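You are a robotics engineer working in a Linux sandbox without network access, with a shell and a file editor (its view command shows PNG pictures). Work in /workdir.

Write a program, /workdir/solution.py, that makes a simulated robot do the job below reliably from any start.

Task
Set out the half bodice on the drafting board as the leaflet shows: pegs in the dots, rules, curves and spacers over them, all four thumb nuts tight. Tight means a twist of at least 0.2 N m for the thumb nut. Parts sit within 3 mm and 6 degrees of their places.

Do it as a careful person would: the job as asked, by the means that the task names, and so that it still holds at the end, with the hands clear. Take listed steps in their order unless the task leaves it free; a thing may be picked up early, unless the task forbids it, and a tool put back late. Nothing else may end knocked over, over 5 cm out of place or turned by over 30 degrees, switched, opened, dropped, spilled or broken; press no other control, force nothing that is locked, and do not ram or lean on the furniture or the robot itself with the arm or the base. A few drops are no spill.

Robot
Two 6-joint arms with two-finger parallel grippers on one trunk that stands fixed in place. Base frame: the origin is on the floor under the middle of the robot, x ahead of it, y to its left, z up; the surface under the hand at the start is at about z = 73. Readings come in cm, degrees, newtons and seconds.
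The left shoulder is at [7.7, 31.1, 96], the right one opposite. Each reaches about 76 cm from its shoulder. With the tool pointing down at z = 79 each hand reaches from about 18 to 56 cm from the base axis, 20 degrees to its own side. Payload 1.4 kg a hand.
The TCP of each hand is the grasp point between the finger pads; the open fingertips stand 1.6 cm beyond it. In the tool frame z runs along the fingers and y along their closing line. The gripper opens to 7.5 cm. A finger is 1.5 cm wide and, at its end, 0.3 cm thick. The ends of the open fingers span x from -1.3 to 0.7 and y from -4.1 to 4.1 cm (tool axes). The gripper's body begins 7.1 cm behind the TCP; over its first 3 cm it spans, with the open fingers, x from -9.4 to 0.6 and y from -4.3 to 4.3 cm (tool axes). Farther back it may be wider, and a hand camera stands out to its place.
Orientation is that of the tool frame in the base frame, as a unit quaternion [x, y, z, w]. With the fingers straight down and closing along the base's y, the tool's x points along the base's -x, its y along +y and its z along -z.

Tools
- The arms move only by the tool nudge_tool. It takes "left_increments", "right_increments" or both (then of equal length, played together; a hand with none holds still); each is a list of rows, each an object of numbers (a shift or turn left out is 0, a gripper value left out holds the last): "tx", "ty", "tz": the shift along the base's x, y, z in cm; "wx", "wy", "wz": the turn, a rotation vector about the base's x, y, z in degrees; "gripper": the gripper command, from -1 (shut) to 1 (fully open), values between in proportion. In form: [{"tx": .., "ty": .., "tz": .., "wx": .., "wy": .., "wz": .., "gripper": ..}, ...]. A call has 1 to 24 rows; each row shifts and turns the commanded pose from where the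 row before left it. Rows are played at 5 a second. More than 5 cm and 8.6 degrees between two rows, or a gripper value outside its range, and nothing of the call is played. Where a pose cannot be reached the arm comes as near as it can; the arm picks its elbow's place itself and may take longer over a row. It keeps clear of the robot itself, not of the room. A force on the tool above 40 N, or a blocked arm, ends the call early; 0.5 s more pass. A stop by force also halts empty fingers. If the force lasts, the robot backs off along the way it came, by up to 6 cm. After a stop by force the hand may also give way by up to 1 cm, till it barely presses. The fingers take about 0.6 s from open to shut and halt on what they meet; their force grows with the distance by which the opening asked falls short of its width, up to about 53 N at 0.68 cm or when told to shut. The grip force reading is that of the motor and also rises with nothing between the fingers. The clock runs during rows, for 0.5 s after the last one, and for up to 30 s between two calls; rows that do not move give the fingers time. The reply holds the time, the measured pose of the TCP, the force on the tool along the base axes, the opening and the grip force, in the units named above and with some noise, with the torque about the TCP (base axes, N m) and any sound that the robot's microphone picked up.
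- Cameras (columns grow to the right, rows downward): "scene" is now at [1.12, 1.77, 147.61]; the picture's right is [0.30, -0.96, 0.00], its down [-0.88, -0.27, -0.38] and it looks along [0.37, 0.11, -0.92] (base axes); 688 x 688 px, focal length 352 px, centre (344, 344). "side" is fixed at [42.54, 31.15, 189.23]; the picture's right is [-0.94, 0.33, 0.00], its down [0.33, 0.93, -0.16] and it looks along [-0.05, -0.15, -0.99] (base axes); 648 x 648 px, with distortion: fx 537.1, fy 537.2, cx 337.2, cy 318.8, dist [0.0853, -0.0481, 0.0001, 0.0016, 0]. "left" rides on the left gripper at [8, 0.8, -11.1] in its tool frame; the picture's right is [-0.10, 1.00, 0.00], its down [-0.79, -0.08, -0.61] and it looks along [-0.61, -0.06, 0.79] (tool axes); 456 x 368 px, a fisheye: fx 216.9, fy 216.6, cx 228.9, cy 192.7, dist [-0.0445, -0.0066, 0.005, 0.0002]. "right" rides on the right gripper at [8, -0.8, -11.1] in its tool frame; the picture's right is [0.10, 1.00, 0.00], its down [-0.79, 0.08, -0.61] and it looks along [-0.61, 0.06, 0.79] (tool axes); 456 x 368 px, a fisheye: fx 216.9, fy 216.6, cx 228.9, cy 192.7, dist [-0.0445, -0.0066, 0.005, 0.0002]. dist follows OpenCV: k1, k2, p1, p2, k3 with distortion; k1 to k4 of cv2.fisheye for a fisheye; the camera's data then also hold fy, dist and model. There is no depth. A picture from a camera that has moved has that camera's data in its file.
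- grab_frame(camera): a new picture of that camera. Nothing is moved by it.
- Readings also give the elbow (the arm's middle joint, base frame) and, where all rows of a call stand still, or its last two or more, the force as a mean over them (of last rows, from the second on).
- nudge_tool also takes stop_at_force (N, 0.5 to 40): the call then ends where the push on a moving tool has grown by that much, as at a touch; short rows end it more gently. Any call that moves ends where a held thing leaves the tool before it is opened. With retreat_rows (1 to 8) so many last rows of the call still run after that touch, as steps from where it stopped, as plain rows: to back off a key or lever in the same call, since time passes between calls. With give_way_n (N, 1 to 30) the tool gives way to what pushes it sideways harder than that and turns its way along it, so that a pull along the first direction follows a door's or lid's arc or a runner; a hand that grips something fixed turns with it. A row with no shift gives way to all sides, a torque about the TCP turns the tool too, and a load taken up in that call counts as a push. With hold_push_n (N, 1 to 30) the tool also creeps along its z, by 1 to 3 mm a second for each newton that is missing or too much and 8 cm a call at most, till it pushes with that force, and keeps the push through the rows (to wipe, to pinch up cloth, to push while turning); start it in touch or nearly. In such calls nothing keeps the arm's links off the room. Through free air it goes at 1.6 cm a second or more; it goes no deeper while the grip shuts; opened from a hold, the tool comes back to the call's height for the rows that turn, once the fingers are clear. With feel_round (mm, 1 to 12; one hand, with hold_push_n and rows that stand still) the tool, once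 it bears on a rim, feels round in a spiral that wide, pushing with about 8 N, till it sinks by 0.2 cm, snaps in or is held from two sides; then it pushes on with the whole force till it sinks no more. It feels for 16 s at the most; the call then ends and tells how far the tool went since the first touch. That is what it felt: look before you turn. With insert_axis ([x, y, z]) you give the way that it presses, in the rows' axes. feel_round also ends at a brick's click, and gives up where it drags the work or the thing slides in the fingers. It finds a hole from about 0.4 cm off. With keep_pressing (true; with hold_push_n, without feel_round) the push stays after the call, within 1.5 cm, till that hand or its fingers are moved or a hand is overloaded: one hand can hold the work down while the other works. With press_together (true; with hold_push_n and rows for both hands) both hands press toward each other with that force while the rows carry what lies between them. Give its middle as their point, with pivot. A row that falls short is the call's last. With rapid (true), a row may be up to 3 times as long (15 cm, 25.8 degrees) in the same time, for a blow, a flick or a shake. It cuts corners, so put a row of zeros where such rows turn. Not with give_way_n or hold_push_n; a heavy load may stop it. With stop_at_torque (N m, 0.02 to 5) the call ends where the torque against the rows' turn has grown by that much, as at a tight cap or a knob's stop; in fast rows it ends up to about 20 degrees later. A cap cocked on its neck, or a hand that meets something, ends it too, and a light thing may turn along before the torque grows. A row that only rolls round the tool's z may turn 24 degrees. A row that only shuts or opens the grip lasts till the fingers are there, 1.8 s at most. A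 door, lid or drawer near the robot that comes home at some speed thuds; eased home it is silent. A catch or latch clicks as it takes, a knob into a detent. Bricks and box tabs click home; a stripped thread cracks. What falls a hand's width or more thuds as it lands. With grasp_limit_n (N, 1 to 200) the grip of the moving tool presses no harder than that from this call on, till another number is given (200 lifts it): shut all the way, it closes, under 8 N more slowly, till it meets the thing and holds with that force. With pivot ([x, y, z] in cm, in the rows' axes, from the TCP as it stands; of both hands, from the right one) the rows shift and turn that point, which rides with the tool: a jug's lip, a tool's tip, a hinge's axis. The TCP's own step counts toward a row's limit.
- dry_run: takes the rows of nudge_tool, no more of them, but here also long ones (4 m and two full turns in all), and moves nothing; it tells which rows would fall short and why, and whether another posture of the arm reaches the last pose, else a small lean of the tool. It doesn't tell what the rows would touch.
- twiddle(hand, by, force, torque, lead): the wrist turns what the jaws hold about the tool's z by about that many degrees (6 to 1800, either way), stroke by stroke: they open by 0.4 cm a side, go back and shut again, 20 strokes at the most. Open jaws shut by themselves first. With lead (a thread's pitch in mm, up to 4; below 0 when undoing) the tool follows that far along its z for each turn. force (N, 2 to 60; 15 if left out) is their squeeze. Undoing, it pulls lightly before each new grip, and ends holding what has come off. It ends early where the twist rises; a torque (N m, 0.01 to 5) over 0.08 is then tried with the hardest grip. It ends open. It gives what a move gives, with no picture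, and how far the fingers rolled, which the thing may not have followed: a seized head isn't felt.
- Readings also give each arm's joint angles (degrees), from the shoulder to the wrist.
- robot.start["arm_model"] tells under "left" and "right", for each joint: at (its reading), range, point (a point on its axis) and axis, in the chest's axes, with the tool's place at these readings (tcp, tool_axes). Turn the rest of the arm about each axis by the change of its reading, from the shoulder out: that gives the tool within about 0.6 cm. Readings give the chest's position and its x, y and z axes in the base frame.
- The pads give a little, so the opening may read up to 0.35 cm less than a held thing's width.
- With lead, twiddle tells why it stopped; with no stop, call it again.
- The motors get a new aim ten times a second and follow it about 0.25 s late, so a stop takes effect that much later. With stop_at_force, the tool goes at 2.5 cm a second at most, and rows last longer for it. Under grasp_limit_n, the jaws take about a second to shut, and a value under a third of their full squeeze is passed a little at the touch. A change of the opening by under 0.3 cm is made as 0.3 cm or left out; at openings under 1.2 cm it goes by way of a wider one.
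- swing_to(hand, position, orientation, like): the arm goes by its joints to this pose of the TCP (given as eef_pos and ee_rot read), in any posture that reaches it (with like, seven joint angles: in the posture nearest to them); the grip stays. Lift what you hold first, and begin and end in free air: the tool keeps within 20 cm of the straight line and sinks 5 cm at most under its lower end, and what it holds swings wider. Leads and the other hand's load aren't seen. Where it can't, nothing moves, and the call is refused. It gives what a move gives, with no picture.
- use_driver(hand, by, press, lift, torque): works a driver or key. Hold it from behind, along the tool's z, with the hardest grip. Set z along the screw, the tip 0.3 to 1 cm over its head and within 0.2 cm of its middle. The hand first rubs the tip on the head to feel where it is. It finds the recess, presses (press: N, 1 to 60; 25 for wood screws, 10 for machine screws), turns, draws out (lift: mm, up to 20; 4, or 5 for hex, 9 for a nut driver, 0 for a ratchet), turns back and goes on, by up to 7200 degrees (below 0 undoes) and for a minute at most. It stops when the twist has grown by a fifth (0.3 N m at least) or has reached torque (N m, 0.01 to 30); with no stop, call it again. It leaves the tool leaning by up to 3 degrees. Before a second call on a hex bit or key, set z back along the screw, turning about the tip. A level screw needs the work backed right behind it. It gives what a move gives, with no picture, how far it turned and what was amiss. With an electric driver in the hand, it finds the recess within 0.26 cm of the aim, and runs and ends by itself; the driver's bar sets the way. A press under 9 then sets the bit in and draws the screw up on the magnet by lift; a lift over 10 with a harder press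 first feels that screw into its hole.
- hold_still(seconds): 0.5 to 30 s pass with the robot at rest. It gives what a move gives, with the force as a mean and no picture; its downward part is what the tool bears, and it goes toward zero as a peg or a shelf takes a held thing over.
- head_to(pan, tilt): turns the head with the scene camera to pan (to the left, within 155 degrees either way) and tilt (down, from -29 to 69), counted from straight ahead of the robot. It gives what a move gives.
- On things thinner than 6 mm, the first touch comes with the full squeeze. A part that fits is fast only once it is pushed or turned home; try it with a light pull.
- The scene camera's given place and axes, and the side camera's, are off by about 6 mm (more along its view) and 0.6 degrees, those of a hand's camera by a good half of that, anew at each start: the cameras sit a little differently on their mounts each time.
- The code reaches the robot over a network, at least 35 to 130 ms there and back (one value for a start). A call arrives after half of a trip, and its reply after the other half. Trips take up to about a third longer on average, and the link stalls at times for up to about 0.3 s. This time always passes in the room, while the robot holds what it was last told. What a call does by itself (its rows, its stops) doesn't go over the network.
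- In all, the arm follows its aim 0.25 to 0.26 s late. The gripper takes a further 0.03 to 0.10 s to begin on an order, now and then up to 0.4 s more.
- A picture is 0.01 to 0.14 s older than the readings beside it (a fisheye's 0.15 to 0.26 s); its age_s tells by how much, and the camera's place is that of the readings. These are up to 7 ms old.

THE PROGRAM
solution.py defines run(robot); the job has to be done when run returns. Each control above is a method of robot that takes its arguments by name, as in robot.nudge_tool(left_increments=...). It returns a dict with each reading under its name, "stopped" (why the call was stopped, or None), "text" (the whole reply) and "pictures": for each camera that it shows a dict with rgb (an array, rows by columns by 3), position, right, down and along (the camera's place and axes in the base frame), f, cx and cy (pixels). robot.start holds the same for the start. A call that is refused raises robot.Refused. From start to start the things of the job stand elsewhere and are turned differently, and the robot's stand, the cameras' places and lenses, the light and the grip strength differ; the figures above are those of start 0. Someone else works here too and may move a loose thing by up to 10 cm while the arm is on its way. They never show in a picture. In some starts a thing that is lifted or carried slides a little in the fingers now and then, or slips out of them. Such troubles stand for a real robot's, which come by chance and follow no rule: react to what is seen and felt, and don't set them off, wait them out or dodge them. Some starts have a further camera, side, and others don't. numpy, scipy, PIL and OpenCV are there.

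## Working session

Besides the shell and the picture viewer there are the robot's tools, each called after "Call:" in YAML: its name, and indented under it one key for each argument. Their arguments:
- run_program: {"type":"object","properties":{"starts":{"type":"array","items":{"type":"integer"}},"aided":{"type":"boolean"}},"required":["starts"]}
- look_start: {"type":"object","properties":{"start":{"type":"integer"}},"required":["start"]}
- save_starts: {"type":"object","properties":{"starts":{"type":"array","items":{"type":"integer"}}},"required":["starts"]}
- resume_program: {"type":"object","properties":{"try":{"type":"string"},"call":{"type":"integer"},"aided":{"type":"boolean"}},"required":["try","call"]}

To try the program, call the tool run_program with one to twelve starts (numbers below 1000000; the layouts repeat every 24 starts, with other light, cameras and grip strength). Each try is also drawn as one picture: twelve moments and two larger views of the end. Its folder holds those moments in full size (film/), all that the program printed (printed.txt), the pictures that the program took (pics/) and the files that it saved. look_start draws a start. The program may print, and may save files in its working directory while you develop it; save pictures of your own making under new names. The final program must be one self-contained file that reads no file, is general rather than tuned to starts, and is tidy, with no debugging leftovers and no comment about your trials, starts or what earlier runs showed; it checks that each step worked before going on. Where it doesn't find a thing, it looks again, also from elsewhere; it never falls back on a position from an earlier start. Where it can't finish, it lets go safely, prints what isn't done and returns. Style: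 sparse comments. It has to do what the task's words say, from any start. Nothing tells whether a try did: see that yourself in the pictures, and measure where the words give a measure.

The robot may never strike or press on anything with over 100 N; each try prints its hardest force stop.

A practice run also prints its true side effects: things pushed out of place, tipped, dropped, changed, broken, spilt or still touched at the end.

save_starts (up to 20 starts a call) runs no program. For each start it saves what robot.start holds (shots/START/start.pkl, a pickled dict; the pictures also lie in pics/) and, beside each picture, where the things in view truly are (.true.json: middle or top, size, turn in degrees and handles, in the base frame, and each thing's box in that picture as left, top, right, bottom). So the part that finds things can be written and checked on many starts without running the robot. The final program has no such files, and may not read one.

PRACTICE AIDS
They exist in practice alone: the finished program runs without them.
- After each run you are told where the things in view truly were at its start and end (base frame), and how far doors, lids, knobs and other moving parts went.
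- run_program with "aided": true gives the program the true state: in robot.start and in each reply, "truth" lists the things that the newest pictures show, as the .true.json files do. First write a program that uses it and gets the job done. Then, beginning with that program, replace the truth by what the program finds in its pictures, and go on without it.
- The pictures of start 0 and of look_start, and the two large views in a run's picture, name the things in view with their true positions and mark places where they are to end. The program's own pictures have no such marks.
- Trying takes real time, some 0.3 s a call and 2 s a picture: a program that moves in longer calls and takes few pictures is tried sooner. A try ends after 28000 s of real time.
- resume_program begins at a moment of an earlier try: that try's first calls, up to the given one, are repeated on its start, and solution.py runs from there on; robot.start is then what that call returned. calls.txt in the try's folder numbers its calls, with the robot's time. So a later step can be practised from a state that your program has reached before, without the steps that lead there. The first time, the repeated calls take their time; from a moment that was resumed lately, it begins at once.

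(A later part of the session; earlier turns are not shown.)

Call:
run_program:
  starts: [0,1,4,5,6,7]
  aided: true

```text
start 0: the program ran to its end; ended at 1669 s after 793 calls; force stops 0; side effects: df nut0 on the floor; picture: runs/042_start0/film.png
truly, at the start (base frame, cm): drafting board middle [31.7, 17.3, 75.9], turned -93.0 degrees; brass peg middle [52.7, 38.1, 75.8], turned 99.0 degrees; brass peg middle [53.3, 34.2, 75.8], turned 99.0 degrees; brass peg middle [53.9, 30.2, 75.8], turned 99.0 degrees; brass peg middle [54.5, 26.3, 75.8], turned 99.0 degrees; brass peg middle [55.1, 22.3, 75.8], turned 99.0 degrees; blue centre line rule middle [34.4, 45.2, 73.4], turned -3.0 degrees; red armhole line rule middle [27.7, 58.7, 73.4], turned -7.0 degrees; green side seam rule middle [27.6, -11.7, 73.4], turned -6.0 degrees; yellow chest line rule middle [29.1, 51.3, 73.4], turned 178.0 degrees; orange waist line rule middle [42.0, 66.0, 73.4], turned 8.0 degrees; purple neckline curve middle [21.8, -23.1, 73.4], turned -95.0 degrees; teal shoulder rule middle [45.5, -26.1, 73.4], turned -92.0 degrees; pink armhole curve middle [34.3, -23.6, 73.4], turned -97.0 degrees; black spacer middle [56.1, 1.0, 73.4], turned 151.0 degrees; black spacer middle [58.7, -17.0, 73.4], turned 103.0 degrees
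truly, at the end (base frame, cm): drafting board middle [31.7, 17.3, 75.9], turned -93.0 degrees; brass peg middle [49.0, 35.0, 73.4], turned 152.0 degrees; brass peg middle [53.0, 19.0, 73.4], turned -137.0 degrees; brass peg middle [43.7, 14.2, 76.0], turned -43.0 degrees; brass peg middle [54.4, 26.2, 75.8], turned 102.0 degrees; brass peg middle [55.2, 22.3, 75.8], turned 102.0 degrees; blue centre line rule middle [34.4, 45.2, 73.4], turned -3.0 degrees; red armhole line rule middle [27.7, 58.7, 73.4], turned -7.0 degrees; green side seam rule middle [27.6, -11.7, 73.4], turned -6.0 degrees; yellow chest line rule middle [29.1, 51.3, 73.4], turned 178.0 degrees; orange waist line rule middle [42.0, 66.0, 73.4], turned 8.0 degrees; purple neckline curve middle [21.8, -23.1, 73.4], turned -95.0 degrees; teal shoulder rule middle [45.5, -26.1, 73.4], turned -92.0 degrees; pink armhole curve middle [34.3, -23.6, 73.4], turned -97.0 degrees; black spacer middle [35.7, 37.4, 75.6], turned 152.0 degrees; black spacer middle [58.7, -17.0, 73.4], turned 103.0 degrees
Trying again for the peg at the neck point: dropped.
Trying again for the peg at the neck point: the peg is not where it was.
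Trying again for the peg at the neck point: the peg is not where it was.
Trying again for the peg at the neck point: the peg is not where it was.
Trying again for the peg at the neck point: the peg is not where it was.
Trying again for the peg at the chest point: dropped.
Trying again for the peg at the chest point: dropped.
Trying again for the thumb nut at the waist point: dropped.
Trying again for the thumb nut at the side point: the left arm was stopped on its way: None.
Trying again for the thumb nut at the side point: dropped.
Trying again for the thumb nut at the side point: dropped.
Trying again for the spacer at the nape point: dropped.
Trying again for the spacer at the nape point: dropped.

start 1: the program ran to its end; ended at 1430 s after 719 calls; force stops 0; side effects: df peg0 on the floor; picture: runs/042_start1/film.png
truly, at the start (base frame, cm): drafting board middle [37.1, 5.7, 75.9], turned -89.0 degrees; brass peg middle [57.1, 29.6, 75.8], turned 106.0 degrees; brass peg middle [58.2, 25.7, 75.8], turned 106.0 degrees; brass peg middle [59.3, 21.9, 75.8], turned 106.0 degrees; brass peg middle [60.5, 18.1, 75.8], turned 106.0 degrees; brass peg middle [61.6, 14.2, 75.8], turned 106.0 degrees; blue centre line rule middle [43.6, 35.9, 73.4], turned -3.0 degrees; red armhole line rule middle [36.4, 47.8, 73.4], turned 1.0 degrees; green side seam rule middle [32.0, -22.9, 73.4], turned -4.0 degrees; yellow chest line rule middle [43.2, 42.4, 73.4], turned -177.0 degrees; orange waist line rule middle [39.8, 59.7, 73.4], turned -21.0 degrees; purple neckline curve middle [28.4, -33.3, 73.4], turned -90.0 degrees; teal shoulder rule middle [51.4, -26.7, 73.4], turned 84.0 degrees; pink armhole curve middle [47.1, -42.6, 73.4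], turned 126.0 degrees; black spacer middle [56.1, -12.1, 73.4], turned -28.0 degrees; black spacer middle [56.2, 3.5, 73.4], turned 136.0 degrees
truly, at the end (base frame, cm): drafting board middle [37.1, 5.7, 75.9], turned -89.0 degrees; brass peg middle [13.3, 46.4, 0.4], turned 160.0 degrees; brass peg middle [49.0, 18.5, 76.0], turned 95.0 degrees; brass peg middle [49.2, 3.3, 76.0], turned -112.0 degrees; brass peg middle [59.9, 18.0, 75.8], turned 112.0 degrees; brass peg middle [61.2, 14.5, 75.8], turned 110.0 degrees; blue centre line rule middle [43.6, 35.9, 73.4], turned -3.0 degrees; red armhole line rule middle [36.4, 47.8, 73.4], turned 1.0 degrees; green side seam rule middle [32.0, -22.9, 73.4], turned -4.0 degrees; yellow chest line rule middle [43.2, 42.4, 73.4], turned -177.0 degrees; orange waist line rule middle [39.8, 59.7, 73.4], turned -21.0 degrees; purple neckline curve middle [28.4, -33.3, 73.4], turned -90.0 degrees; teal shoulder rule middle [51.9, -26.8, 73.4], turned 85.0 degrees; pink armhole curve middle [47.1, -42.6, 73.4], turned 126.0 degrees; black spacer middle [56.1, -12.1, 73.4], turned -28.0 degrees; black spacer middle [40.0, 26.0, 75.6], turned 110.0 degrees
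Trying again for the peg at the neck point: the left arm was stopped on its way: None.
Trying again for the peg at the neck point: dropped.
Trying again for the peg at the chest point: dropped.
Trying again for the thumb nut at the waist point: dropped.
Trying again for the thumb nut at the waist point: dropped.
Trying again for the thumb nut at the waist point: dropped.
Trying again for the thumb nut at the side point: dropped.
Trying again for the spacer at the nape point: dropped.
Trying again for the spacer at the nape point: dropped.

start 4: the program ran to its end; ended at 1370 s after 663 calls; force stops 0; side effects: df peg0 on the floor; df peg2 on the floor; picture: runs/042_start4/film.png
truly, at the start (base frame, cm): drafting board middle [37.3, 11.6, 75.9], turned -88.0 degrees; brass peg middle [57.6, 35.5, 75.8], turned 90.0 degrees; brass peg middle [57.6, 31.5, 75.8], turned 90.0 degrees; brass peg middle [57.6, 27.5, 75.8], turned 90.0 degrees; brass peg middle [57.6, 23.5, 75.8], turned 90.0 degrees; brass peg middle [57.6, 19.5, 75.8], turned 90.0 degrees; blue centre line rule middle [39.2, 40.8, 73.4], turned 1.0 degrees; red armhole line rule middle [32.4, 53.5, 73.4], turned -2.0 degrees; green side seam rule middle [32.0, -18.2, 73.4], turned 0.0 degrees; yellow chest line rule middle [46.0, 47.1, 73.4], turned -180.0 degrees; orange waist line rule middle [47.9, 60.1, 73.4], turned 175.0 degrees; purple neckline curve middle [29.1, -30.0, 73.4], turned -75.0 degrees; teal shoulder rule middle [59.7, -26.8, 73.4], turned -47.0 degrees; pink armhole curve middle [41.4, -31.1, 73.4], turned -89.0 degrees; black spacer middle [59.1, -1.4, 73.4], turned 41.0 degrees; black spacer middle [57.8, 10.4, 73.4], turned 124.0 degrees
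truly, at the end (base frame, cm): drafting board middle [37.3, 11.6, 75.9], turned -88.0 degrees; brass peg middle [10.4, 58.8, 0.4], turned -112.0 degrees; brass peg middle [48.8, 24.8, 76.0], turned 78.0 degrees; brass peg middle [7.5, 44.8, 0.4], turned 178.0 degrees; brass peg middle [57.0, 23.5, 75.8], turned 93.0 degrees; brass peg middle [57.2, 19.5, 75.8], turned 93.0 degrees; blue centre line rule middle [39.2, 40.6, 73.4], turned 2.0 degrees; red armhole line rule middle [32.4, 53.5, 73.4], turned -2.0 degrees; green side seam rule middle [32.0, -18.2, 73.4], turned 0.0 degrees; yellow chest line rule middle [46.0, 47.1, 73.4], turned -180.0 degrees; orange waist line rule middle [47.9, 60.1, 73.4], turned 175.0 degrees; purple neckline curve middle [29.1, -30.0, 73.4], turned -75.0 degrees; teal shoulder rule middle [59.7, -26.8, 73.4], turned -47.0 degrees; pink armhole curve middle [41.4, -31.1, 73.4], turned -89.0 degrees; black spacer middle [59.1, -1.4, 73.4], turned 41.0 degrees; black spacer middle [39.6, 32.1, 75.6], turned 154.0 degrees
Trying again for the peg at the neck point: the left arm was stopped on its way: None.
Trying again for the peg at the neck point: dropped.
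Trying again for the peg at the chest point: the left arm was stopped on its way: None.
Trying again for the peg at the chest point: dropped.
Trying again for the thumb nut at the waist point: the nut is not where it was.
Trying again for the thumb nut at the waist point: the nut slipped out of the fingers.
Trying again for the thumb nut at the waist point: dropped.
Trying again for the thumb nut at the waist point: dropped.
Trying again for the thumb nut at the waist point: dropped.
Trying again for the thumb nut at the side point: dropped.
Trying again for the thumb nut at the side point: the fingers did not close on the nut.
Trying again for the spacer at the nape point: dropped.
Trying again for the spacer at the nape point: dropped.

start 5: the program ran to its end; ended at 1296 s after 661 calls; force stops 0; side effects: none; picture: runs/042_start5/film.png
truly, at the start (base frame, cm): drafting board middle [33.5, 17.0, 75.9], turned -90.0 degrees; brass peg middle [56.0, 33.8, 75.8], turned 91.0 degrees; brass peg middle [56.0, 29.8, 75.8], turned 91.0 degrees; brass peg middle [56.1, 25.8, 75.8], turned 91.0 degrees; brass peg middle [56.1, 21.8, 75.8], turned 91.0 degrees; brass peg middle [56.2, 17.8, 75.8], turned 91.0 degrees; blue centre line rule middle [39.7, 46.0, 73.4], turned 0.0 degrees; red armhole line rule middle [33.0, 56.9, 73.4], turned 1.0 degrees; green side seam rule middle [29.8, -11.9, 73.4], turned -6.0 degrees; yellow chest line rule middle [41.5, 51.7, 73.4], turned -179.0 degrees; orange waist line rule middle [32.5, 67.1, 73.4], turned 151.0 degrees; purple neckline curve middle [22.3, -21.9, 73.4], turned -84.0 degrees; teal shoulder rule middle [47.2, -16.9, 73.4], turned 69.0 degrees; pink armhole curve middle [37.9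, -27.2, 73.4], turned -87.0 degrees; black spacer middle [53.6, 1.5, 73.4], turned 74.0 degrees; black spacer middle [53.2, 6.8, 73.4], turned 4.0 degrees
truly, at the end (base frame, cm): drafting board middle [33.5, 17.0, 75.9], turned -90.0 degrees; brass peg middle [54.8, 37.6, 74.3], turned -121.0 degrees; brass peg middle [45.6, 14.5, 76.0], turned -103.0 degrees; brass peg middle [45.6, 29.7, 76.0], turned -169.0 degrees; brass peg middle [55.8, 21.8, 75.8], turned 93.0 degrees; brass peg middle [56.0, 17.8, 75.8], turned 92.0 degrees; blue centre line rule middle [39.7, 46.0, 73.4], turned 0.0 degrees; red armhole line rule middle [33.0, 56.9, 73.4], turned 1.0 degrees; green side seam rule middle [29.8, -11.9, 73.4], turned -6.0 degrees; yellow chest line rule middle [41.5, 51.7, 73.4], turned -179.0 degrees; orange waist line rule middle [32.5, 67.1, 73.4], turned 151.0 degrees; purple neckline curve middle [22.3, -21.9, 73.4], turned -84.0 degrees; teal shoulder rule middle [47.2, -16.9, 73.4], turned 69.0 degrees; pink armhole curve middle [37.9, -27.2, 73.4], turned -87.0 degrees; black spacer middle [49.8, -5.2, 73.4], turned -12.0 degrees; black spacer middle [36.6, 37.3, 75.6], turned 71.0 degrees
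Trying again for the peg at the neck point: dropped.
Trying again for the peg at the chest point: dropped.
Trying again for the peg at the chest point: the peg is not where it was.
Trying again for the peg at the chest point: dropped.
Trying again for the thumb nut at the waist point: dropped.
Trying again for the thumb nut at the side point: dropped.
Trying again for the thumb nut at the side point: dropped.
Trying again for the thumb nut at the side point: dropped.
Trying again for the spacer at the nape point: dropped.
Trying again for the spacer at the nape point: dropped.

start 6: the program ran to its end; ended at 1355 s after 687 calls; force stops 0; side effects: df peg1 on the floor; df peg2 on the floor; picture: runs/042_start6/film.png
truly, at the start (base frame, cm): drafting board middle [37.7, 13.1, 75.9], turned -90.0 degrees; brass peg middle [58.3, 33.6, 75.8], turned 85.0 degrees; brass peg middle [57.9, 29.6, 75.8], turned 85.0 degrees; brass peg middle [57.6, 25.6, 75.8], turned 85.0 degrees; brass peg middle [57.3, 21.6, 75.8], turned 85.0 degrees; brass peg middle [57.0, 17.6, 75.8], turned 85.0 degrees; blue centre line rule middle [46.0, 40.5, 73.4], turned 1.0 degrees; red armhole line rule middle [45.9, 51.3, 73.4], turned -4.0 degrees; green side seam rule middle [33.9, -17.4, 73.4], turned 6.0 degrees; yellow chest line rule middle [34.7, 46.1, 73.4], turned -179.0 degrees; orange waist line rule middle [39.2, 59.4, 73.4], turned -15.0 degrees; purple neckline curve middle [29.3, -31.0, 73.4], turned -165.0 degrees; teal shoulder rule middle [53.9, -19.9, 73.4], turned -110.0 degrees; pink armhole curve middle [43.4, -38.2, 73.4], turned 113.0 degrees; black spacer middle [63.1, 8.4, 73.4], turned -83.0 degrees; black spacer middle [55.8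, 12.3, 73.4], turned -14.0 degrees
truly, at the end (base frame, cm): drafting board middle [37.7, 13.1, 75.9], turned -90.0 degrees; brass peg middle [49.9, 25.7, 76.0], turned 83.0 degrees; brass peg middle [10.7, 42.1, 0.4], turned 158.0 degrees; brass peg middle [23.5, 46.7, 0.4], turned -18.0 degrees; brass peg middle [49.8, 10.5, 76.0], turned 80.0 degrees; brass peg middle [56.2, 17.7, 75.8], turned 90.0 degrees; blue centre line rule middle [46.0, 40.5, 73.4], turned 1.0 degrees; red armhole line rule middle [45.9, 51.3, 73.4], turned -4.0 degrees; green side seam rule middle [33.9, -17.4, 73.4], turned 6.0 degrees; yellow chest line rule middle [34.7, 46.1, 73.4], turned -179.0 degrees; orange waist line rule middle [39.2, 59.4, 73.4], turned -15.0 degrees; purple neckline curve middle [29.3, -31.0, 73.4], turned -165.0 degrees; teal shoulder rule middle [53.9, -19.9, 73.4], turned -110.0 degrees; pink armhole curve middle [43.4, -38.2, 73.4], turned 113.0 degrees; black spacer middle [63.1, 8.4, 73.4], turned -83.0 degrees; black spacer middle [36.4, 42.9, 74.0], turned -175.0 degrees
Trying again for the peg at the neck point: the left arm was stopped on its way: None.
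Trying again for the peg at the neck point: dropped.
Trying again for the peg at the chest point: the left arm was stopped on its way: None.
Trying again for the peg at the chest point: dropped.
Trying again for the thumb nut at the waist point: the nut slipped out of the fingers.
Trying again for the thumb nut at the waist point: dropped.
Trying again for the thumb nut at the side point: dropped.
Trying again for the thumb nut at the side point: dropped.
Trying again for the thumb nut at the side point: dropped.
Trying again for the spacer at the nape point: the left arm was stopped on its way: None.
Trying again for the spacer at the nape point: dropped.

start 7: the program ran to its end; ended at 1430 s after 717 calls; force stops 0; side effects: none; picture: runs/042_start7/film.png
truly, at the start (base frame, cm): drafting board middle [33.7, 22.0, 75.9], turned -91.0 degrees; brass peg middle [55.3, 43.4, 75.8], turned 91.0 degrees; brass peg middle [55.3, 39.4, 75.8], turned 91.0 degrees; brass peg middle [55.4, 35.4, 75.8], turned 91.0 degrees; brass peg middle [55.5, 31.4, 75.8], turned 91.0 degrees; brass peg middle [55.6, 27.4, 75.8], turned 91.0 degrees; blue centre line rule middle [50.4, 49.7, 73.4], turned 0.0 degrees; red armhole line rule middle [40.3, 62.2, 73.4], turned 7.0 degrees; green side seam rule middle [29.3, -5.8, 73.4], turned -2.0 degrees; yellow chest line rule middle [34.9, 55.6, 73.4], turned 179.0 degrees; orange waist line rule middle [43.0, 72.0, 73.4], turned -21.0 degrees; purple neckline curve middle [25.2, -15.0, 73.4], turned -81.0 degrees; teal shoulder rule middle [48.2, -20.2, 73.4], turned -156.0 degrees; pink armhole curve middle [64.1, -21.1, 73.4], turned 172.0 degrees; black spacer middle [52.7, 17.9, 73.4], turned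 -78.0 degrees; black spacer middle [53.0, 1.6, 73.4], turned -167.0 degrees
truly, at the end (base frame, cm): drafting board middle [33.7, 22.0, 75.9], turned -91.0 degrees; brass peg middle [55.1, 43.5, 75.8], turned 89.0 degrees; brass peg middle [55.0, 39.5, 75.8], turned 89.0 degrees; brass peg middle [50.9, 44.2, 73.4], turned 133.0 degrees; brass peg middle [50.9, 42.5, 73.4], turned -50.0 degrees; brass peg middle [45.7, 19.3, 76.0], turned -136.0 degrees; blue centre line rule middle [50.4, 49.7, 73.4], turned 0.0 degrees; red armhole line rule middle [40.3, 62.2, 73.4], turned 7.0 degrees; green side seam rule middle [27.7, -6.0, 73.4], turned -5.0 degrees; yellow chest line rule middle [34.9, 55.6, 73.4], turned 179.0 degrees; orange waist line rule middle [43.0, 72.0, 73.4], turned -21.0 degrees; purple neckline curve middle [25.2, -15.0, 73.4], turned -81.0 degrees; teal shoulder rule middle [48.2, -20.2, 73.4], turned -156.0 degrees; pink armhole curve middle [64.1, -21.1, 73.4], turned 172.0 degrees; black spacer middle [37.0, 42.2, 75.6], turned -161.0 degrees; black spacer middle [53.0, 1.7, 73.4], turned -166.0 degrees
Trying again for the peg at the neck point: dropped.
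Trying again for the peg at the neck point: dropped.
Trying again for the peg at the neck point: the peg is not where it was.
Trying again for the peg at the neck point: the fingers did not close on the peg.
Trying again for the peg at the neck point: the fingers did not close on the peg.
Trying again for the peg at the neck point: the fingers did not close on the peg.
Trying again for the peg at the neck point: the fingers did not close on the peg.
Trying again for the peg at the chest point: dropped.
Trying again for the thumb nut at the waist point: dropped.
Trying again for the thumb nut at the waist point: dropped.
Trying again for the thumb nut at the side point: dropped.
Trying again for the spacer at the nape point: dropped.
Trying again for the spacer at the nape point: dropped.
```

```bash
cd /workdir && cat > rs.sh <<'EOF'
#!/bin/bash
# rs.sh RUN starts...
r=$1;shift
for s in "$@"; do echo "== $s"; grep -E "DROP|FOUND|PLAN|TROUBLE|SET|SKIP|NUTOK|FAILED|EXC|cpu|MISSED" runs/${r}_start$s/notes.txt | grep -v "TROUBLE dropped" | sed -E 's/ t[0-9]+ w[0-9]+//; s/PLAN the .* (left|right) /PLAN \1 /; s/\[[^]]*\] \[[^]]*\]$//; s/([0-9])\.00/\1/g' | cut -c1-110; done
EOF
chmod +x rs.sh; ./rs.sh 042 0 1 4
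```

```text
== 0
c123 PLAN left seat 1.17 tilt 10 10 0 0 
c139 DROP peg 0.15 [49.41 35.36 82.14]
c150 FOUND peg [48.83 35.33 73.39] 73.39 lean 90 yaw -119.60
c153 PLAN left drag 0.67 tilt 15 15 90 90 
c159 TROUBLE the peg is not where it was
c171 FOUND peg [48.94 35.31 73.39] 73.39 lean 90 yaw -121.66
c174 PLAN left drag 0.72 tilt 13.65 13.65 90 90 
c180 TROUBLE the peg is not where it was
c192 FOUND peg [48.98 35.49 73.39] 73.39 lean 90 yaw -122.25
c195 PLAN left drag 0.73 tilt 13.65 13.65 90 90 
c218 FOUND peg [48.99 35.22 73.39] 73.39 lean 90 yaw -121.47
c218 PLAN left drag 0.73 tilt 13.65 13.65 90 90 
c221 TROUBLE the peg is not where it was
c233 FOUND peg [48.9  35.04 73.39] 73.39 lean 90 yaw 60.06
c236 PLAN left drag 0.69 tilt 15 15 90 90 
c257 FOUND peg [49.15 35.14 73.39] 73.39 lean 90 yaw 60.89
c257 PLAN left drag 0.75 tilt 25 25 90 90 
c262 TROUBLE the peg is not where it was
c262 SKIP 0 
c264 PLAN left seat 1.21 tilt 0 0 0 0 
c279 DROP peg 0.30 [50.57 26.22 82.41]
c294 PLAN left seat 1.30 tilt 0 0 0 0 
c310 DROP peg 0.70 [46.35 15.27 82.86]
c321 FOUND peg [53.22 19.86 73.39] 73.39 lean 90 yaw -48.58
c324 PLAN left drag 0.88 tilt 9.77 9.77 90 90 
c345 FOUND peg [52.62 24.46 73.39] 73.39 lean 90 yaw -79.64
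c345 PLAN left drag 3.85 tilt 3.97 3.97 90 90 
c366 FOUND peg [52.53 24.42 73.39] 73.39 lean 90 yaw -80.86
c366 PLAN left drag 2.84 tilt 24.23 24.23 90 90 
c389 FOUND peg [50.8  24.05 73.39] 73.39 lean 90 yaw 101.12
c389 PLAN left relay 41.09 tilt -0 -0 90 90 
c419 FOUND peg [24.99 10.28 75.59] 75.59 lean 90 yaw -53.16
c419 PLAN right relay 9.65 tilt 48 -42 90 0 
c452 FOUND peg [25.1   0.24 77.5 ] 75.20 lean 0 yaw -91.23
c452 PLAN left seat 0.58 tilt 0 0 0 0 
c486 SET 1
c486 PLAN right seat 2.35 tilt -0 0 0 0 
c503 DROP nut 0.15 [44.08 -8.71 82.53]
c514 FOUND nut [54.98 -5.57 73.95] 73 lean 0 yaw 0
c514 FOUND nut [ 49.93 -11.95  73.45] 74.40 lean 180 yaw 180
c517 PLAN left relay 48.30 tilt 48 -42 180 90 
c547 FOUND nut [29.07 32.18 76.58] 76.58 lean 90 yaw -94.34
c547 PLAN left relay 6.19 tilt -36 44 90 10 
c576 FOUND nut [40.01  4.43 76.15] 75.20 lean 0 yaw 0
c576 PLAN right seat 3.12 tilt 0 0 0 0 
c605 NUTOK 16 
c607 PLAN left seat 5.55 tilt 0 0 0 0 
c623 TROUBLE the left arm was stopped on its way: None
c631 DROP nut 0 [10.07 57.29 97.87]
c645 PLAN right seat 9.53 tilt -10 -10 0 0 
c659 DROP nut 0.70 [28.62 -0.94 82.71]
c670 FOUND nut [31.36 -0.36 76.15] 75.20 lean 0 yaw 0
c673 PLAN right seat 2.80 tilt 0 0 0 0 
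c695 NUTOK 17 
c696 PLAN left seat 5.95 tilt 35 35 0 0 
c717 DROP spacer 0.70 [41.7  32.5  82.68]
c728 FOUND spacer [42.61 30.95 75.6 ] 75.20 lean 0 yaw 0
c731 PLAN left seat 0.53 tilt 0 0 0 0 
c746 DROP spacer 0.30 [39.39 35.02 82.91]
c757 FOUND spacer [41.97 33.09 75.6 ] 75.20 lean 0 yaw 0
c760 PLAN left seat 0.53 tilt 0 0 0 0 
c790 SET 8
c793 cpu 74.46
== 1
c107 PLAN left seat 2.04 tilt 20 20 0 0 
c122 TROUBLE the left arm was stopped on its way: None
c130 DROP peg 0.15 [19.34 56.62 94.36]
c142 PLAN left seat 2.07 tilt 20 20 0 0 
c184 SET 0
c184 PLAN left seat 3.61 tilt 28 28 0 0 
c199 DROP peg 0.30 [48.55 14.96 81.16]
c210 FOUND peg [55.45 18.84 73.39] 73.39 lean 90 yaw 154.46
c213 PLAN left relay 41.88 tilt 24 24 90 90 
c249 FOUND peg [33.63 -3.83 75.59] 75.59 lean 90 yaw -49.60
c249 PLAN left relay 7.09 tilt 48 -42 90 180 
c280 FOUND peg [33.52 20.89 77.5 ] 75.20 lean 0 yaw -1.51
c280 PLAN left seat 2.20 tilt 20 20 0 0 
c309 SET 1
c309 PLAN right seat 2.84 tilt -0 0 0 0 
c326 DROP nut 0.70 [ 49.66 -16.2   82.67]
c337 FOUND nut [57.36 -4.63 73.95] 73 lean 0 yaw 0
c337 FOUND nut [ 62.18 -20.98  73.95] 73 lean 0 yaw 0
c337 FOUND nut [ 61.05 -28.62  73.95] 73 lean 0 yaw 0
c337 FOUND nut [ 48.33 -25.44  73.95] 73 lean 0 yaw 0
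c340 PLAN right seat 2.92 tilt 0 0 0 0 
c357 DROP nut 0.30 [ 49.44 -19.34  82.23]
c368 FOUND nut [ 62.32 -20.95  73.95] 73 lean 0 yaw 0
c368 FOUND nut [ 57.68 -21.56  73.95] 73 lean 0 yaw 0
c368 FOUND nut [ 61.24 -28.89  73.95] 73 lean 0 yaw 0
c371 PLAN right seat 6.08 tilt 0 0 0 0 
c385 DROP nut 0.50 [ 51.99 -16.06  82.02]
c396 FOUND nut [57.42 -4.48 73.95] 73 lean 0 yaw 0
c396 FOUND nut [ 57.36 -19.87  73.45] 74.40 lean 180 yaw 180
c396 FOUND nut [ 62.22 -20.88  73.95] 73 lean 0 yaw 0
c396 FOUND nut [ 61.14 -28.75  73.95] 73 lean 0 yaw 0
c399 PLAN right relay 46.97 tilt 48 -42 180 90 
c436 FOUND nut [ 30.9  -11.84  76.58] 76.58 lean 90 yaw 126.54
c436 PLAN left relay 5.68 tilt 48 -32 90 10 
c466 FOUND nut [33.58 20.34 76.15] 75.20 lean 0 yaw 0
c466 PLAN left relay 8.37 tilt 0 0 0 0 
c485 PLAN right seat 2.86 tilt 0 0 0 0 
c510 NUTOK 16 
c511 PLAN right relay 8.60 tilt 28 28 0 0 
c525 DROP nut 0.15 [ 49.77 -22.17  80.72]
c537 FOUND nut [ 62.52 -20.97  73.95] 73 lean 0 yaw 0
c537 FOUND nut [ 49.26 -26.05  73.45] 74.40 lean 180 yaw 180
c540 PLAN right relay 47.34 tilt 48 -42 180 90 
c574 FOUND nut [ 38.41 -11.88  76.58] 76.58 lean 90 yaw 111.79
c574 PLAN left relay 5.92 tilt 42 -38 90 10 
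c602 FOUND nut [33.68 20.46 76.15] 75.20 lean 0 yaw 0
c602 PLAN left seat 4.91 tilt 10 10 0 0 
c624 NUTOK 17 
c625 PLAN left seat 4.22 tilt 28 28 0 0 
c639 DROP spacer 0.50 [46.28 19.27 82.32]
c650 FOUND spacer [47.93 17.58 75.6 ] 75.20 lean 0 yaw 0
c653 PLAN left seat 0.78 tilt 0 0 0 0 
c670 DROP spacer 0 [46.31 20.34 82.77]
c681 FOUND spacer [48.37 17.52 75.6 ] 75.20 lean 0 yaw 0
c684 PLAN left seat 0.84 tilt 0 0 0 0 
c716 SET 8
c719 cpu 57.31
== 4
c121 PLAN left seat 2.03 tilt 20 20 0 0 
c136 TROUBLE the left arm was stopped on its way: None
c143 DROP peg 0 [10.23 57.5  96.37]
c157 PLAN left seat 2.04 tilt 20 20 0 0 
c185 SET 0
c185 PLAN left seat 2.07 tilt 20 20 0 0 
c198 TROUBLE the left arm was stopped on its way: None
c205 DROP peg 0.50 [38.68 43.84 90.13]
c216 FOUND peg [38.48 35.34 73.39] 73.39 lean 90 yaw -177.64
c218 NOPLAN [(array([40.78, 35.44, 73.39]), np.float64(90.0))]
c218 NUTOK 1 
c218 PLAN right seat 8.66 tilt 10 10 0 0 
c224 TROUBLE the nut is not where it was
c236 FOUND nut [ 46.22 -15.58  73.95] 73 lean 0 yaw 0
c236 FOUND nut [ 65.84 -15.58  73.95] 73 lean 0 yaw 0
c236 FOUND nut [61.64 -9.02 73.95] 73 lean 0 yaw 0
c239 PLAN right seat 5.62 tilt 10 10 0 0 
c251 TROUBLE the nut slipped out of the fingers
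c264 FOUND nut [ 45.98 -15.53  73.95] 73 lean 0 yaw 0
c267 PLAN right seat 5.62 tilt 10 10 0 0 
c285 DROP nut 0.70 [51.   -7.54 82.74]
c297 FOUND nut [ 49.7  -10.22  76.15] 75.20 lean 0 yaw 0
c297 FOUND nut [61.82 -9.28 73.95] 73 lean 0 yaw 0
c300 PLAN right seat 6.35 tilt 10 10 0 0 
c318 DROP nut 0 [51.26 -7.01 81.81]
c329 FOUND nut [61.67 -9.12 73.95] 73 lean 0 yaw 0
c329 FOUND nut [ 49.68 -10.    76.15] 75.20 lean 0 yaw 0
c332 PLAN right seat 6.41 tilt 10 10 0 0 
c347 DROP nut 0.30 [51.5  -6.51 82.07]
c358 FOUND nut [61.61 -9.1  73.95] 73 lean 0 yaw 0
c358 FOUND nut [ 48.01 -16.5   74.38] 74.38 lean 90 yaw -79.04
c361 PLAN right relay 6.44 tilt -36 44 90 10 
c392 FOUND nut [38.89 14.32 76.15] 75.20 lean 0 yaw 0
c392 PLAN left relay 11.14 tilt 0 0 0 0 
c416 PLAN right seat 5.61 tilt 10 10 0 0 
c444 NUTOK 16 
c445 PLAN right relay 10.80 tilt 42 42 0 0 
c460 DROP nut 0 [ 50.25 -11.27  80.06]
c475 PLAN right seat 8.64 tilt -10 -10 0 0 
c489 TROUBLE the fingers did not close on the nut
c503 FOUND nut [ 65.7  -15.57  73.95] 73 lean 0 yaw 0
c503 FOUND nut [ 55.87 -13.69  74.38] 74.38 lean 90 yaw -128.27
c506 PLAN right relay 6.80 tilt 42 -38 90 10 
c534 FOUND nut [32.17 -3.85 76.15] 75.20 lean 0 yaw 0
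c534 PLAN right seat 1.59 tilt 0 0 0 0 
c556 NUTOK 17 
c557 PLAN left seat 3.79 tilt 28 28 0 0 
c577 DROP spacer 0 [47.6  16.59 80.  ]
c589 FOUND spacer [48.77 14.2  75.6 ] 75.20 lean 0 yaw 0
c589 FOUND spacer [59.03  4.64 73.4 ] 73 lean 0 yaw 0
c592 PLAN left seat 0.85 tilt 10 10 0 0 
c607 DROP spacer 0.70 [42.05 30.19 83.12]
c618 FOUND spacer [44.37 27.81 75.6 ] 75.20 lean 0 yaw 0
c621 PLAN left seat 0.54 tilt 0 0 0 0 
c660 SET 8
c663 cpu 68.14
```

```bash
cd /workdir && ./rs.sh 042 5 6 7
```

```text
== 5
c111 PLAN left seat 1.42 tilt 0 0 0 0 
c127 DROP peg 0.50 [48.53 27.55 82.77]
c137 FOUND peg [44.16 36.09 75.59] 75.59 lean 90 yaw -52.74
c140 PLAN left relay 8.18 tilt -42 48 90 180 
c171 FOUND peg [42.18  4.15 77.5 ] 75.20 lean 0 yaw 15
c171 PLAN left seat 0.65 tilt 0 0 0 0 
c211 SET 0
c211 PLAN left seat 1.47 tilt 0 0 0 0 
c226 DROP peg 0.30 [51.21 21.11 82.12]
c237 FOUND peg [54.47 12.12 75.03] 73.24 lean 39.06 yaw 160.97
c240 PLAN left relay 1.26 tilt 27.06 -12 39.06 0 
c246 TROUBLE the peg is not where it was
c262 PLAN left seat 1.39 tilt 0 0 0 0 
c278 DROP peg 0 [52.87 29.77 82.22]
c291 FOUND peg [51.69 32.87 73.39] 73.39 lean 90 yaw -82.81
c294 PLAN left relay 15.10 tilt 48 -42 90 180 
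c327 FOUND peg [29.02 32.05 77.5 ] 75.20 lean 0 yaw 56.82
c327 PLAN left seat 0.60 tilt 0 0 0 0 
c358 SET 1
c358 PLAN left seat 8.77 tilt 10 10 0 0 
c374 DROP nut 0.30 [50.67  3.39 81.7 ]
c385 FOUND nut [51.99  1.51 73.45] 74.40 lean 180 yaw 180
c385 FOUND nut [56.   -6.37 73.95] 73 lean 0 yaw 0
c388 PLAN right relay 49.10 tilt 42 -38 180 100 
c417 FOUND nut [28.91 -1.96 76.15] 75.20 lean 0 yaw 0
c417 PLAN right seat 3.26 tilt 10 10 0 0 
c439 NUTOK 16 
c440 PLAN right relay 8.92 tilt 28 28 0 0 
c455 DROP nut 0.30 [42.55 -3.24 80.34]
c467 FOUND nut [ 53.17 -13.3   73.95] 73 lean 0 yaw 0
c470 PLAN right seat 2.96 tilt 0 0 0 0 
c488 DROP nut 0.70 [29.15 -2.98 82.74]
c499 FOUND nut [31.96 -2.88 76.15] 75.20 lean 0 yaw 0
c502 PLAN right seat 1.94 tilt 0 0 0 0 
c520 DROP nut 0 [29.69 -3.02 82.8 ]
c531 FOUND nut [32.57 -2.46 76.15] 75.20 lean 0 yaw 0
c534 PLAN right seat 1.87 tilt 0 0 0 0 
c560 NUTOK 17 
c561 PLAN left seat 2.19 tilt 20 20 0 0 
c578 DROP spacer 0.70 [40.24 32.91 82.44]
c589 FOUND spacer [42.03 30.95 75.6 ] 75.20 lean 0 yaw 0
c592 PLAN left seat 0.61 tilt 0 0 0 0 
c607 DROP spacer 0.50 [37.89 36.6  83.39]
c618 FOUND spacer [40.92 34.12 75.6 ] 75.20 lean 0 yaw 0
c621 PLAN left seat 0.60 tilt 0 0 0 0 
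c658 SET 8
c661 cpu 64.07
== 6
c138 PLAN left seat 2.10 tilt 20 20 0 0 
c152 TROUBLE the left arm was stopped on its way: None
c159 DROP peg 0.15 [19.65 56.41 94.35]
c171 PLAN left seat 2.08 tilt 20 20 0 0 
c209 MISSED peg
c229 SET 0
c229 PLAN left seat 2.42 tilt 20 20 0 0 
c246 TROUBLE the left arm was stopped on its way: None
c253 DROP peg 0.15 [19.21 56.76 94.63]
c265 PLAN left seat 2.10 tilt 20 20 0 0 
c314 SET 1
c314 PLAN right relay 10.77 tilt 28 28 0 0 
c328 TROUBLE the nut slipped out of the fingers
c341 FOUND nut [ 61.57 -24.18  73.95] 73 lean 0 yaw 0
c341 FOUND nut [ 68.18 -22.44  73.95] 73 lean 0 yaw 0
c341 FOUND nut [ 69.6  -13.57  73.95] 73 lean 0 yaw 0
c344 PLAN right relay 10.78 tilt 28 28 0 0 
c359 DROP nut 0.30 [ 48.35 -14.51  80.22]
c371 FOUND nut [ 46.3  -20.22  73.45] 74.40 lean 180 yaw 180
c374 PLAN right relay 47.96 tilt 48 -42 180 90 
c408 FOUND nut [32.04 -4.04 76.58] 76.58 lean 90 yaw 126.69
c408 PLAN left relay 5.83 tilt 48 -32 90 10 
c442 FOUND nut [35.03 28.36 76.15] 75.20 lean 0 yaw 0
c442 PLAN left relay 9.27 tilt 0 0 0 0 
c461 PLAN right seat 3.76 tilt 10 10 0 0 
c486 NUTOK 16 
c488 PLAN right relay 10.43 tilt 35 35 0 0 
c503 DROP nut 0.30 [45.   -3.59 80.22]
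c515 FOUND nut [47.85 -4.55 76.15] 75.20 lean 0 yaw 0
c518 PLAN right seat 2.35 tilt 0 0 0 0 
c534 DROP nut 0.50 [35.21 -5.42 82.55]
c545 FOUND nut [38.34 -4.95 76.15] 75.20 lean 0 yaw 0
c548 PLAN right seat 1.57 tilt 0 0 0 0 
c563 DROP nut 0 [35.82 -5.16 82.19]
c574 FOUND nut [38.8  -4.44 76.15] 75.20 lean 0 yaw 0
c577 PLAN right seat 1.59 tilt 0 0 0 0 
c599 NUTOK 17 
c601 PLAN left seat 3.20 tilt 20 20 0 0 
c619 TROUBLE the left arm was stopped on its way: None
c627 DROP spacer 0.50 [38.07 42.12 91.01]
c641 PLAN left seat 5.52 tilt 28 28 0 0 
c684 SET 8
c687 cpu 55.90
== 7
c111 PLAN left seat 2.08 tilt 0 0 0 0 
c127 DROP peg 0.30 [49.94 33.47 82.38]
c141 PLAN left seat 2.09 tilt 0 0 0 0 
c165 DROP peg 0.30 [50.05 32.11 82.18]
c177 FOUND peg [49.48 41.27 75.59] 75.59 lean 90 yaw -88.96
c180 PLAN left relay 9.17 tilt 48 -42 90 0 
c184 TROUBLE the peg is not where it was
c196 FOUND peg [51.11 43.24 74.54] 73.33 lean 58.16 yaw -153.49
c199 PLAN left relay 2.74 tilt 28.16 -30 58.16 0 
c214 TROUBLE the fingers did not close on the peg
c227 FOUND peg [50.92 43.31 74.48] 73.34 lean 60.17 yaw -148.49
c230 PLAN left relay 4.76 tilt 24.17 -36 60.17 0 
c241 TROUBLE the fingers did not close on the peg
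c254 FOUND peg [50.94 43.26 74.58] 73.32 lean 56.77 yaw -151.32
c257 PLAN left relay 2.45 tilt 32.77 -24 56.77 0 
c265 TROUBLE the fingers did not close on the peg
c278 FOUND peg [50.91 43.24 74.75] 73.30 lean 50.80 yaw -148.83
c281 PLAN left relay 3.52 tilt 32.80 -18 50.80 0 
c296 TROUBLE the fingers did not close on the peg
c296 SKIP 0 
c298 PLAN left seat 2.16 tilt 0 0 0 0 
c313 DROP peg 0.50 [49.18 22.16 82.51]
c324 FOUND peg [41.42 16.63 75.59] 75.59 lean 90 yaw -143.12
c327 PLAN right relay 7.54 tilt 48 -42 90 0 
c360 FOUND peg [27.83  4.93 77.5 ] 75.20 lean 0 yaw 158.06
c360 PLAN left seat 0.59 tilt 0 0 0 0 
c397 SET 1
c397 PLAN right seat 4.97 tilt 10 10 0 0 
c414 DROP nut 0.50 [42.73 -3.3  82.75]
c425 FOUND nut [50.63 -9.27 73.95] 73 lean 0 yaw 0
c425 FOUND nut [54.72  7.23 73.95] 73 lean 0 yaw 0
c428 PLAN right seat 5.10 tilt 10 10 0 0 
c446 DROP nut 0.50 [47.39 -0.69 82.04]
c458 FOUND nut [54.77  7.31 73.95] 73 lean 0 yaw 0
c458 FOUND nut [60.65 -3.5  73.95] 73 lean 0 yaw 0
c458 FOUND nut [52.76 -0.45 73.45] 74.40 lean 180 yaw 180
c461 PLAN right relay 47.62 tilt 48 -42 180 90 
c494 PLAN left seat 3.67 tilt 10 10 0 0 
c517 NUTOK 16 
c518 PLAN left seat 9.16 tilt -10 -10 0 0 
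c532 DROP nut 0.30 [42.44  3.48 81.8 ]
c543 FOUND nut [44.38  6.44 75.65] 76.60 lean 180 yaw 180
c546 PLAN left relay 46.76 tilt 48 -42 180 90 
c580 FOUND nut [30.82 36.92 76.58] 76.58 lean 90 yaw -91.75
c580 PLAN left relay 6.29 tilt -36 44 90 10 
c606 FOUND nut [42.57  9.63 76.15] 75.20 lean 0 yaw 0
c606 PLAN left seat 2.17 tilt 0 0 0 0 
c628 NUTOK 17 
c629 PLAN left seat 1.40 tilt 0 0 0 0 
c642 DROP spacer 0.30 [47.94 28.86 82.52]
c653 FOUND spacer [50.96 26.74 73.4 ] 73 lean 0 yaw 0
c656 PLAN left seat 0.85 tilt 10 10 0 0 
c672 DROP spacer 0.15 [47.86 32.1  82.5 ]
c683 FOUND spacer [50.62 31.31 73.4 ] 73 lean 0 yaw 0
c686 PLAN left seat 0.84 tilt 10 10 0 0 
c715 SET 8
c717 cpu 76.41
```

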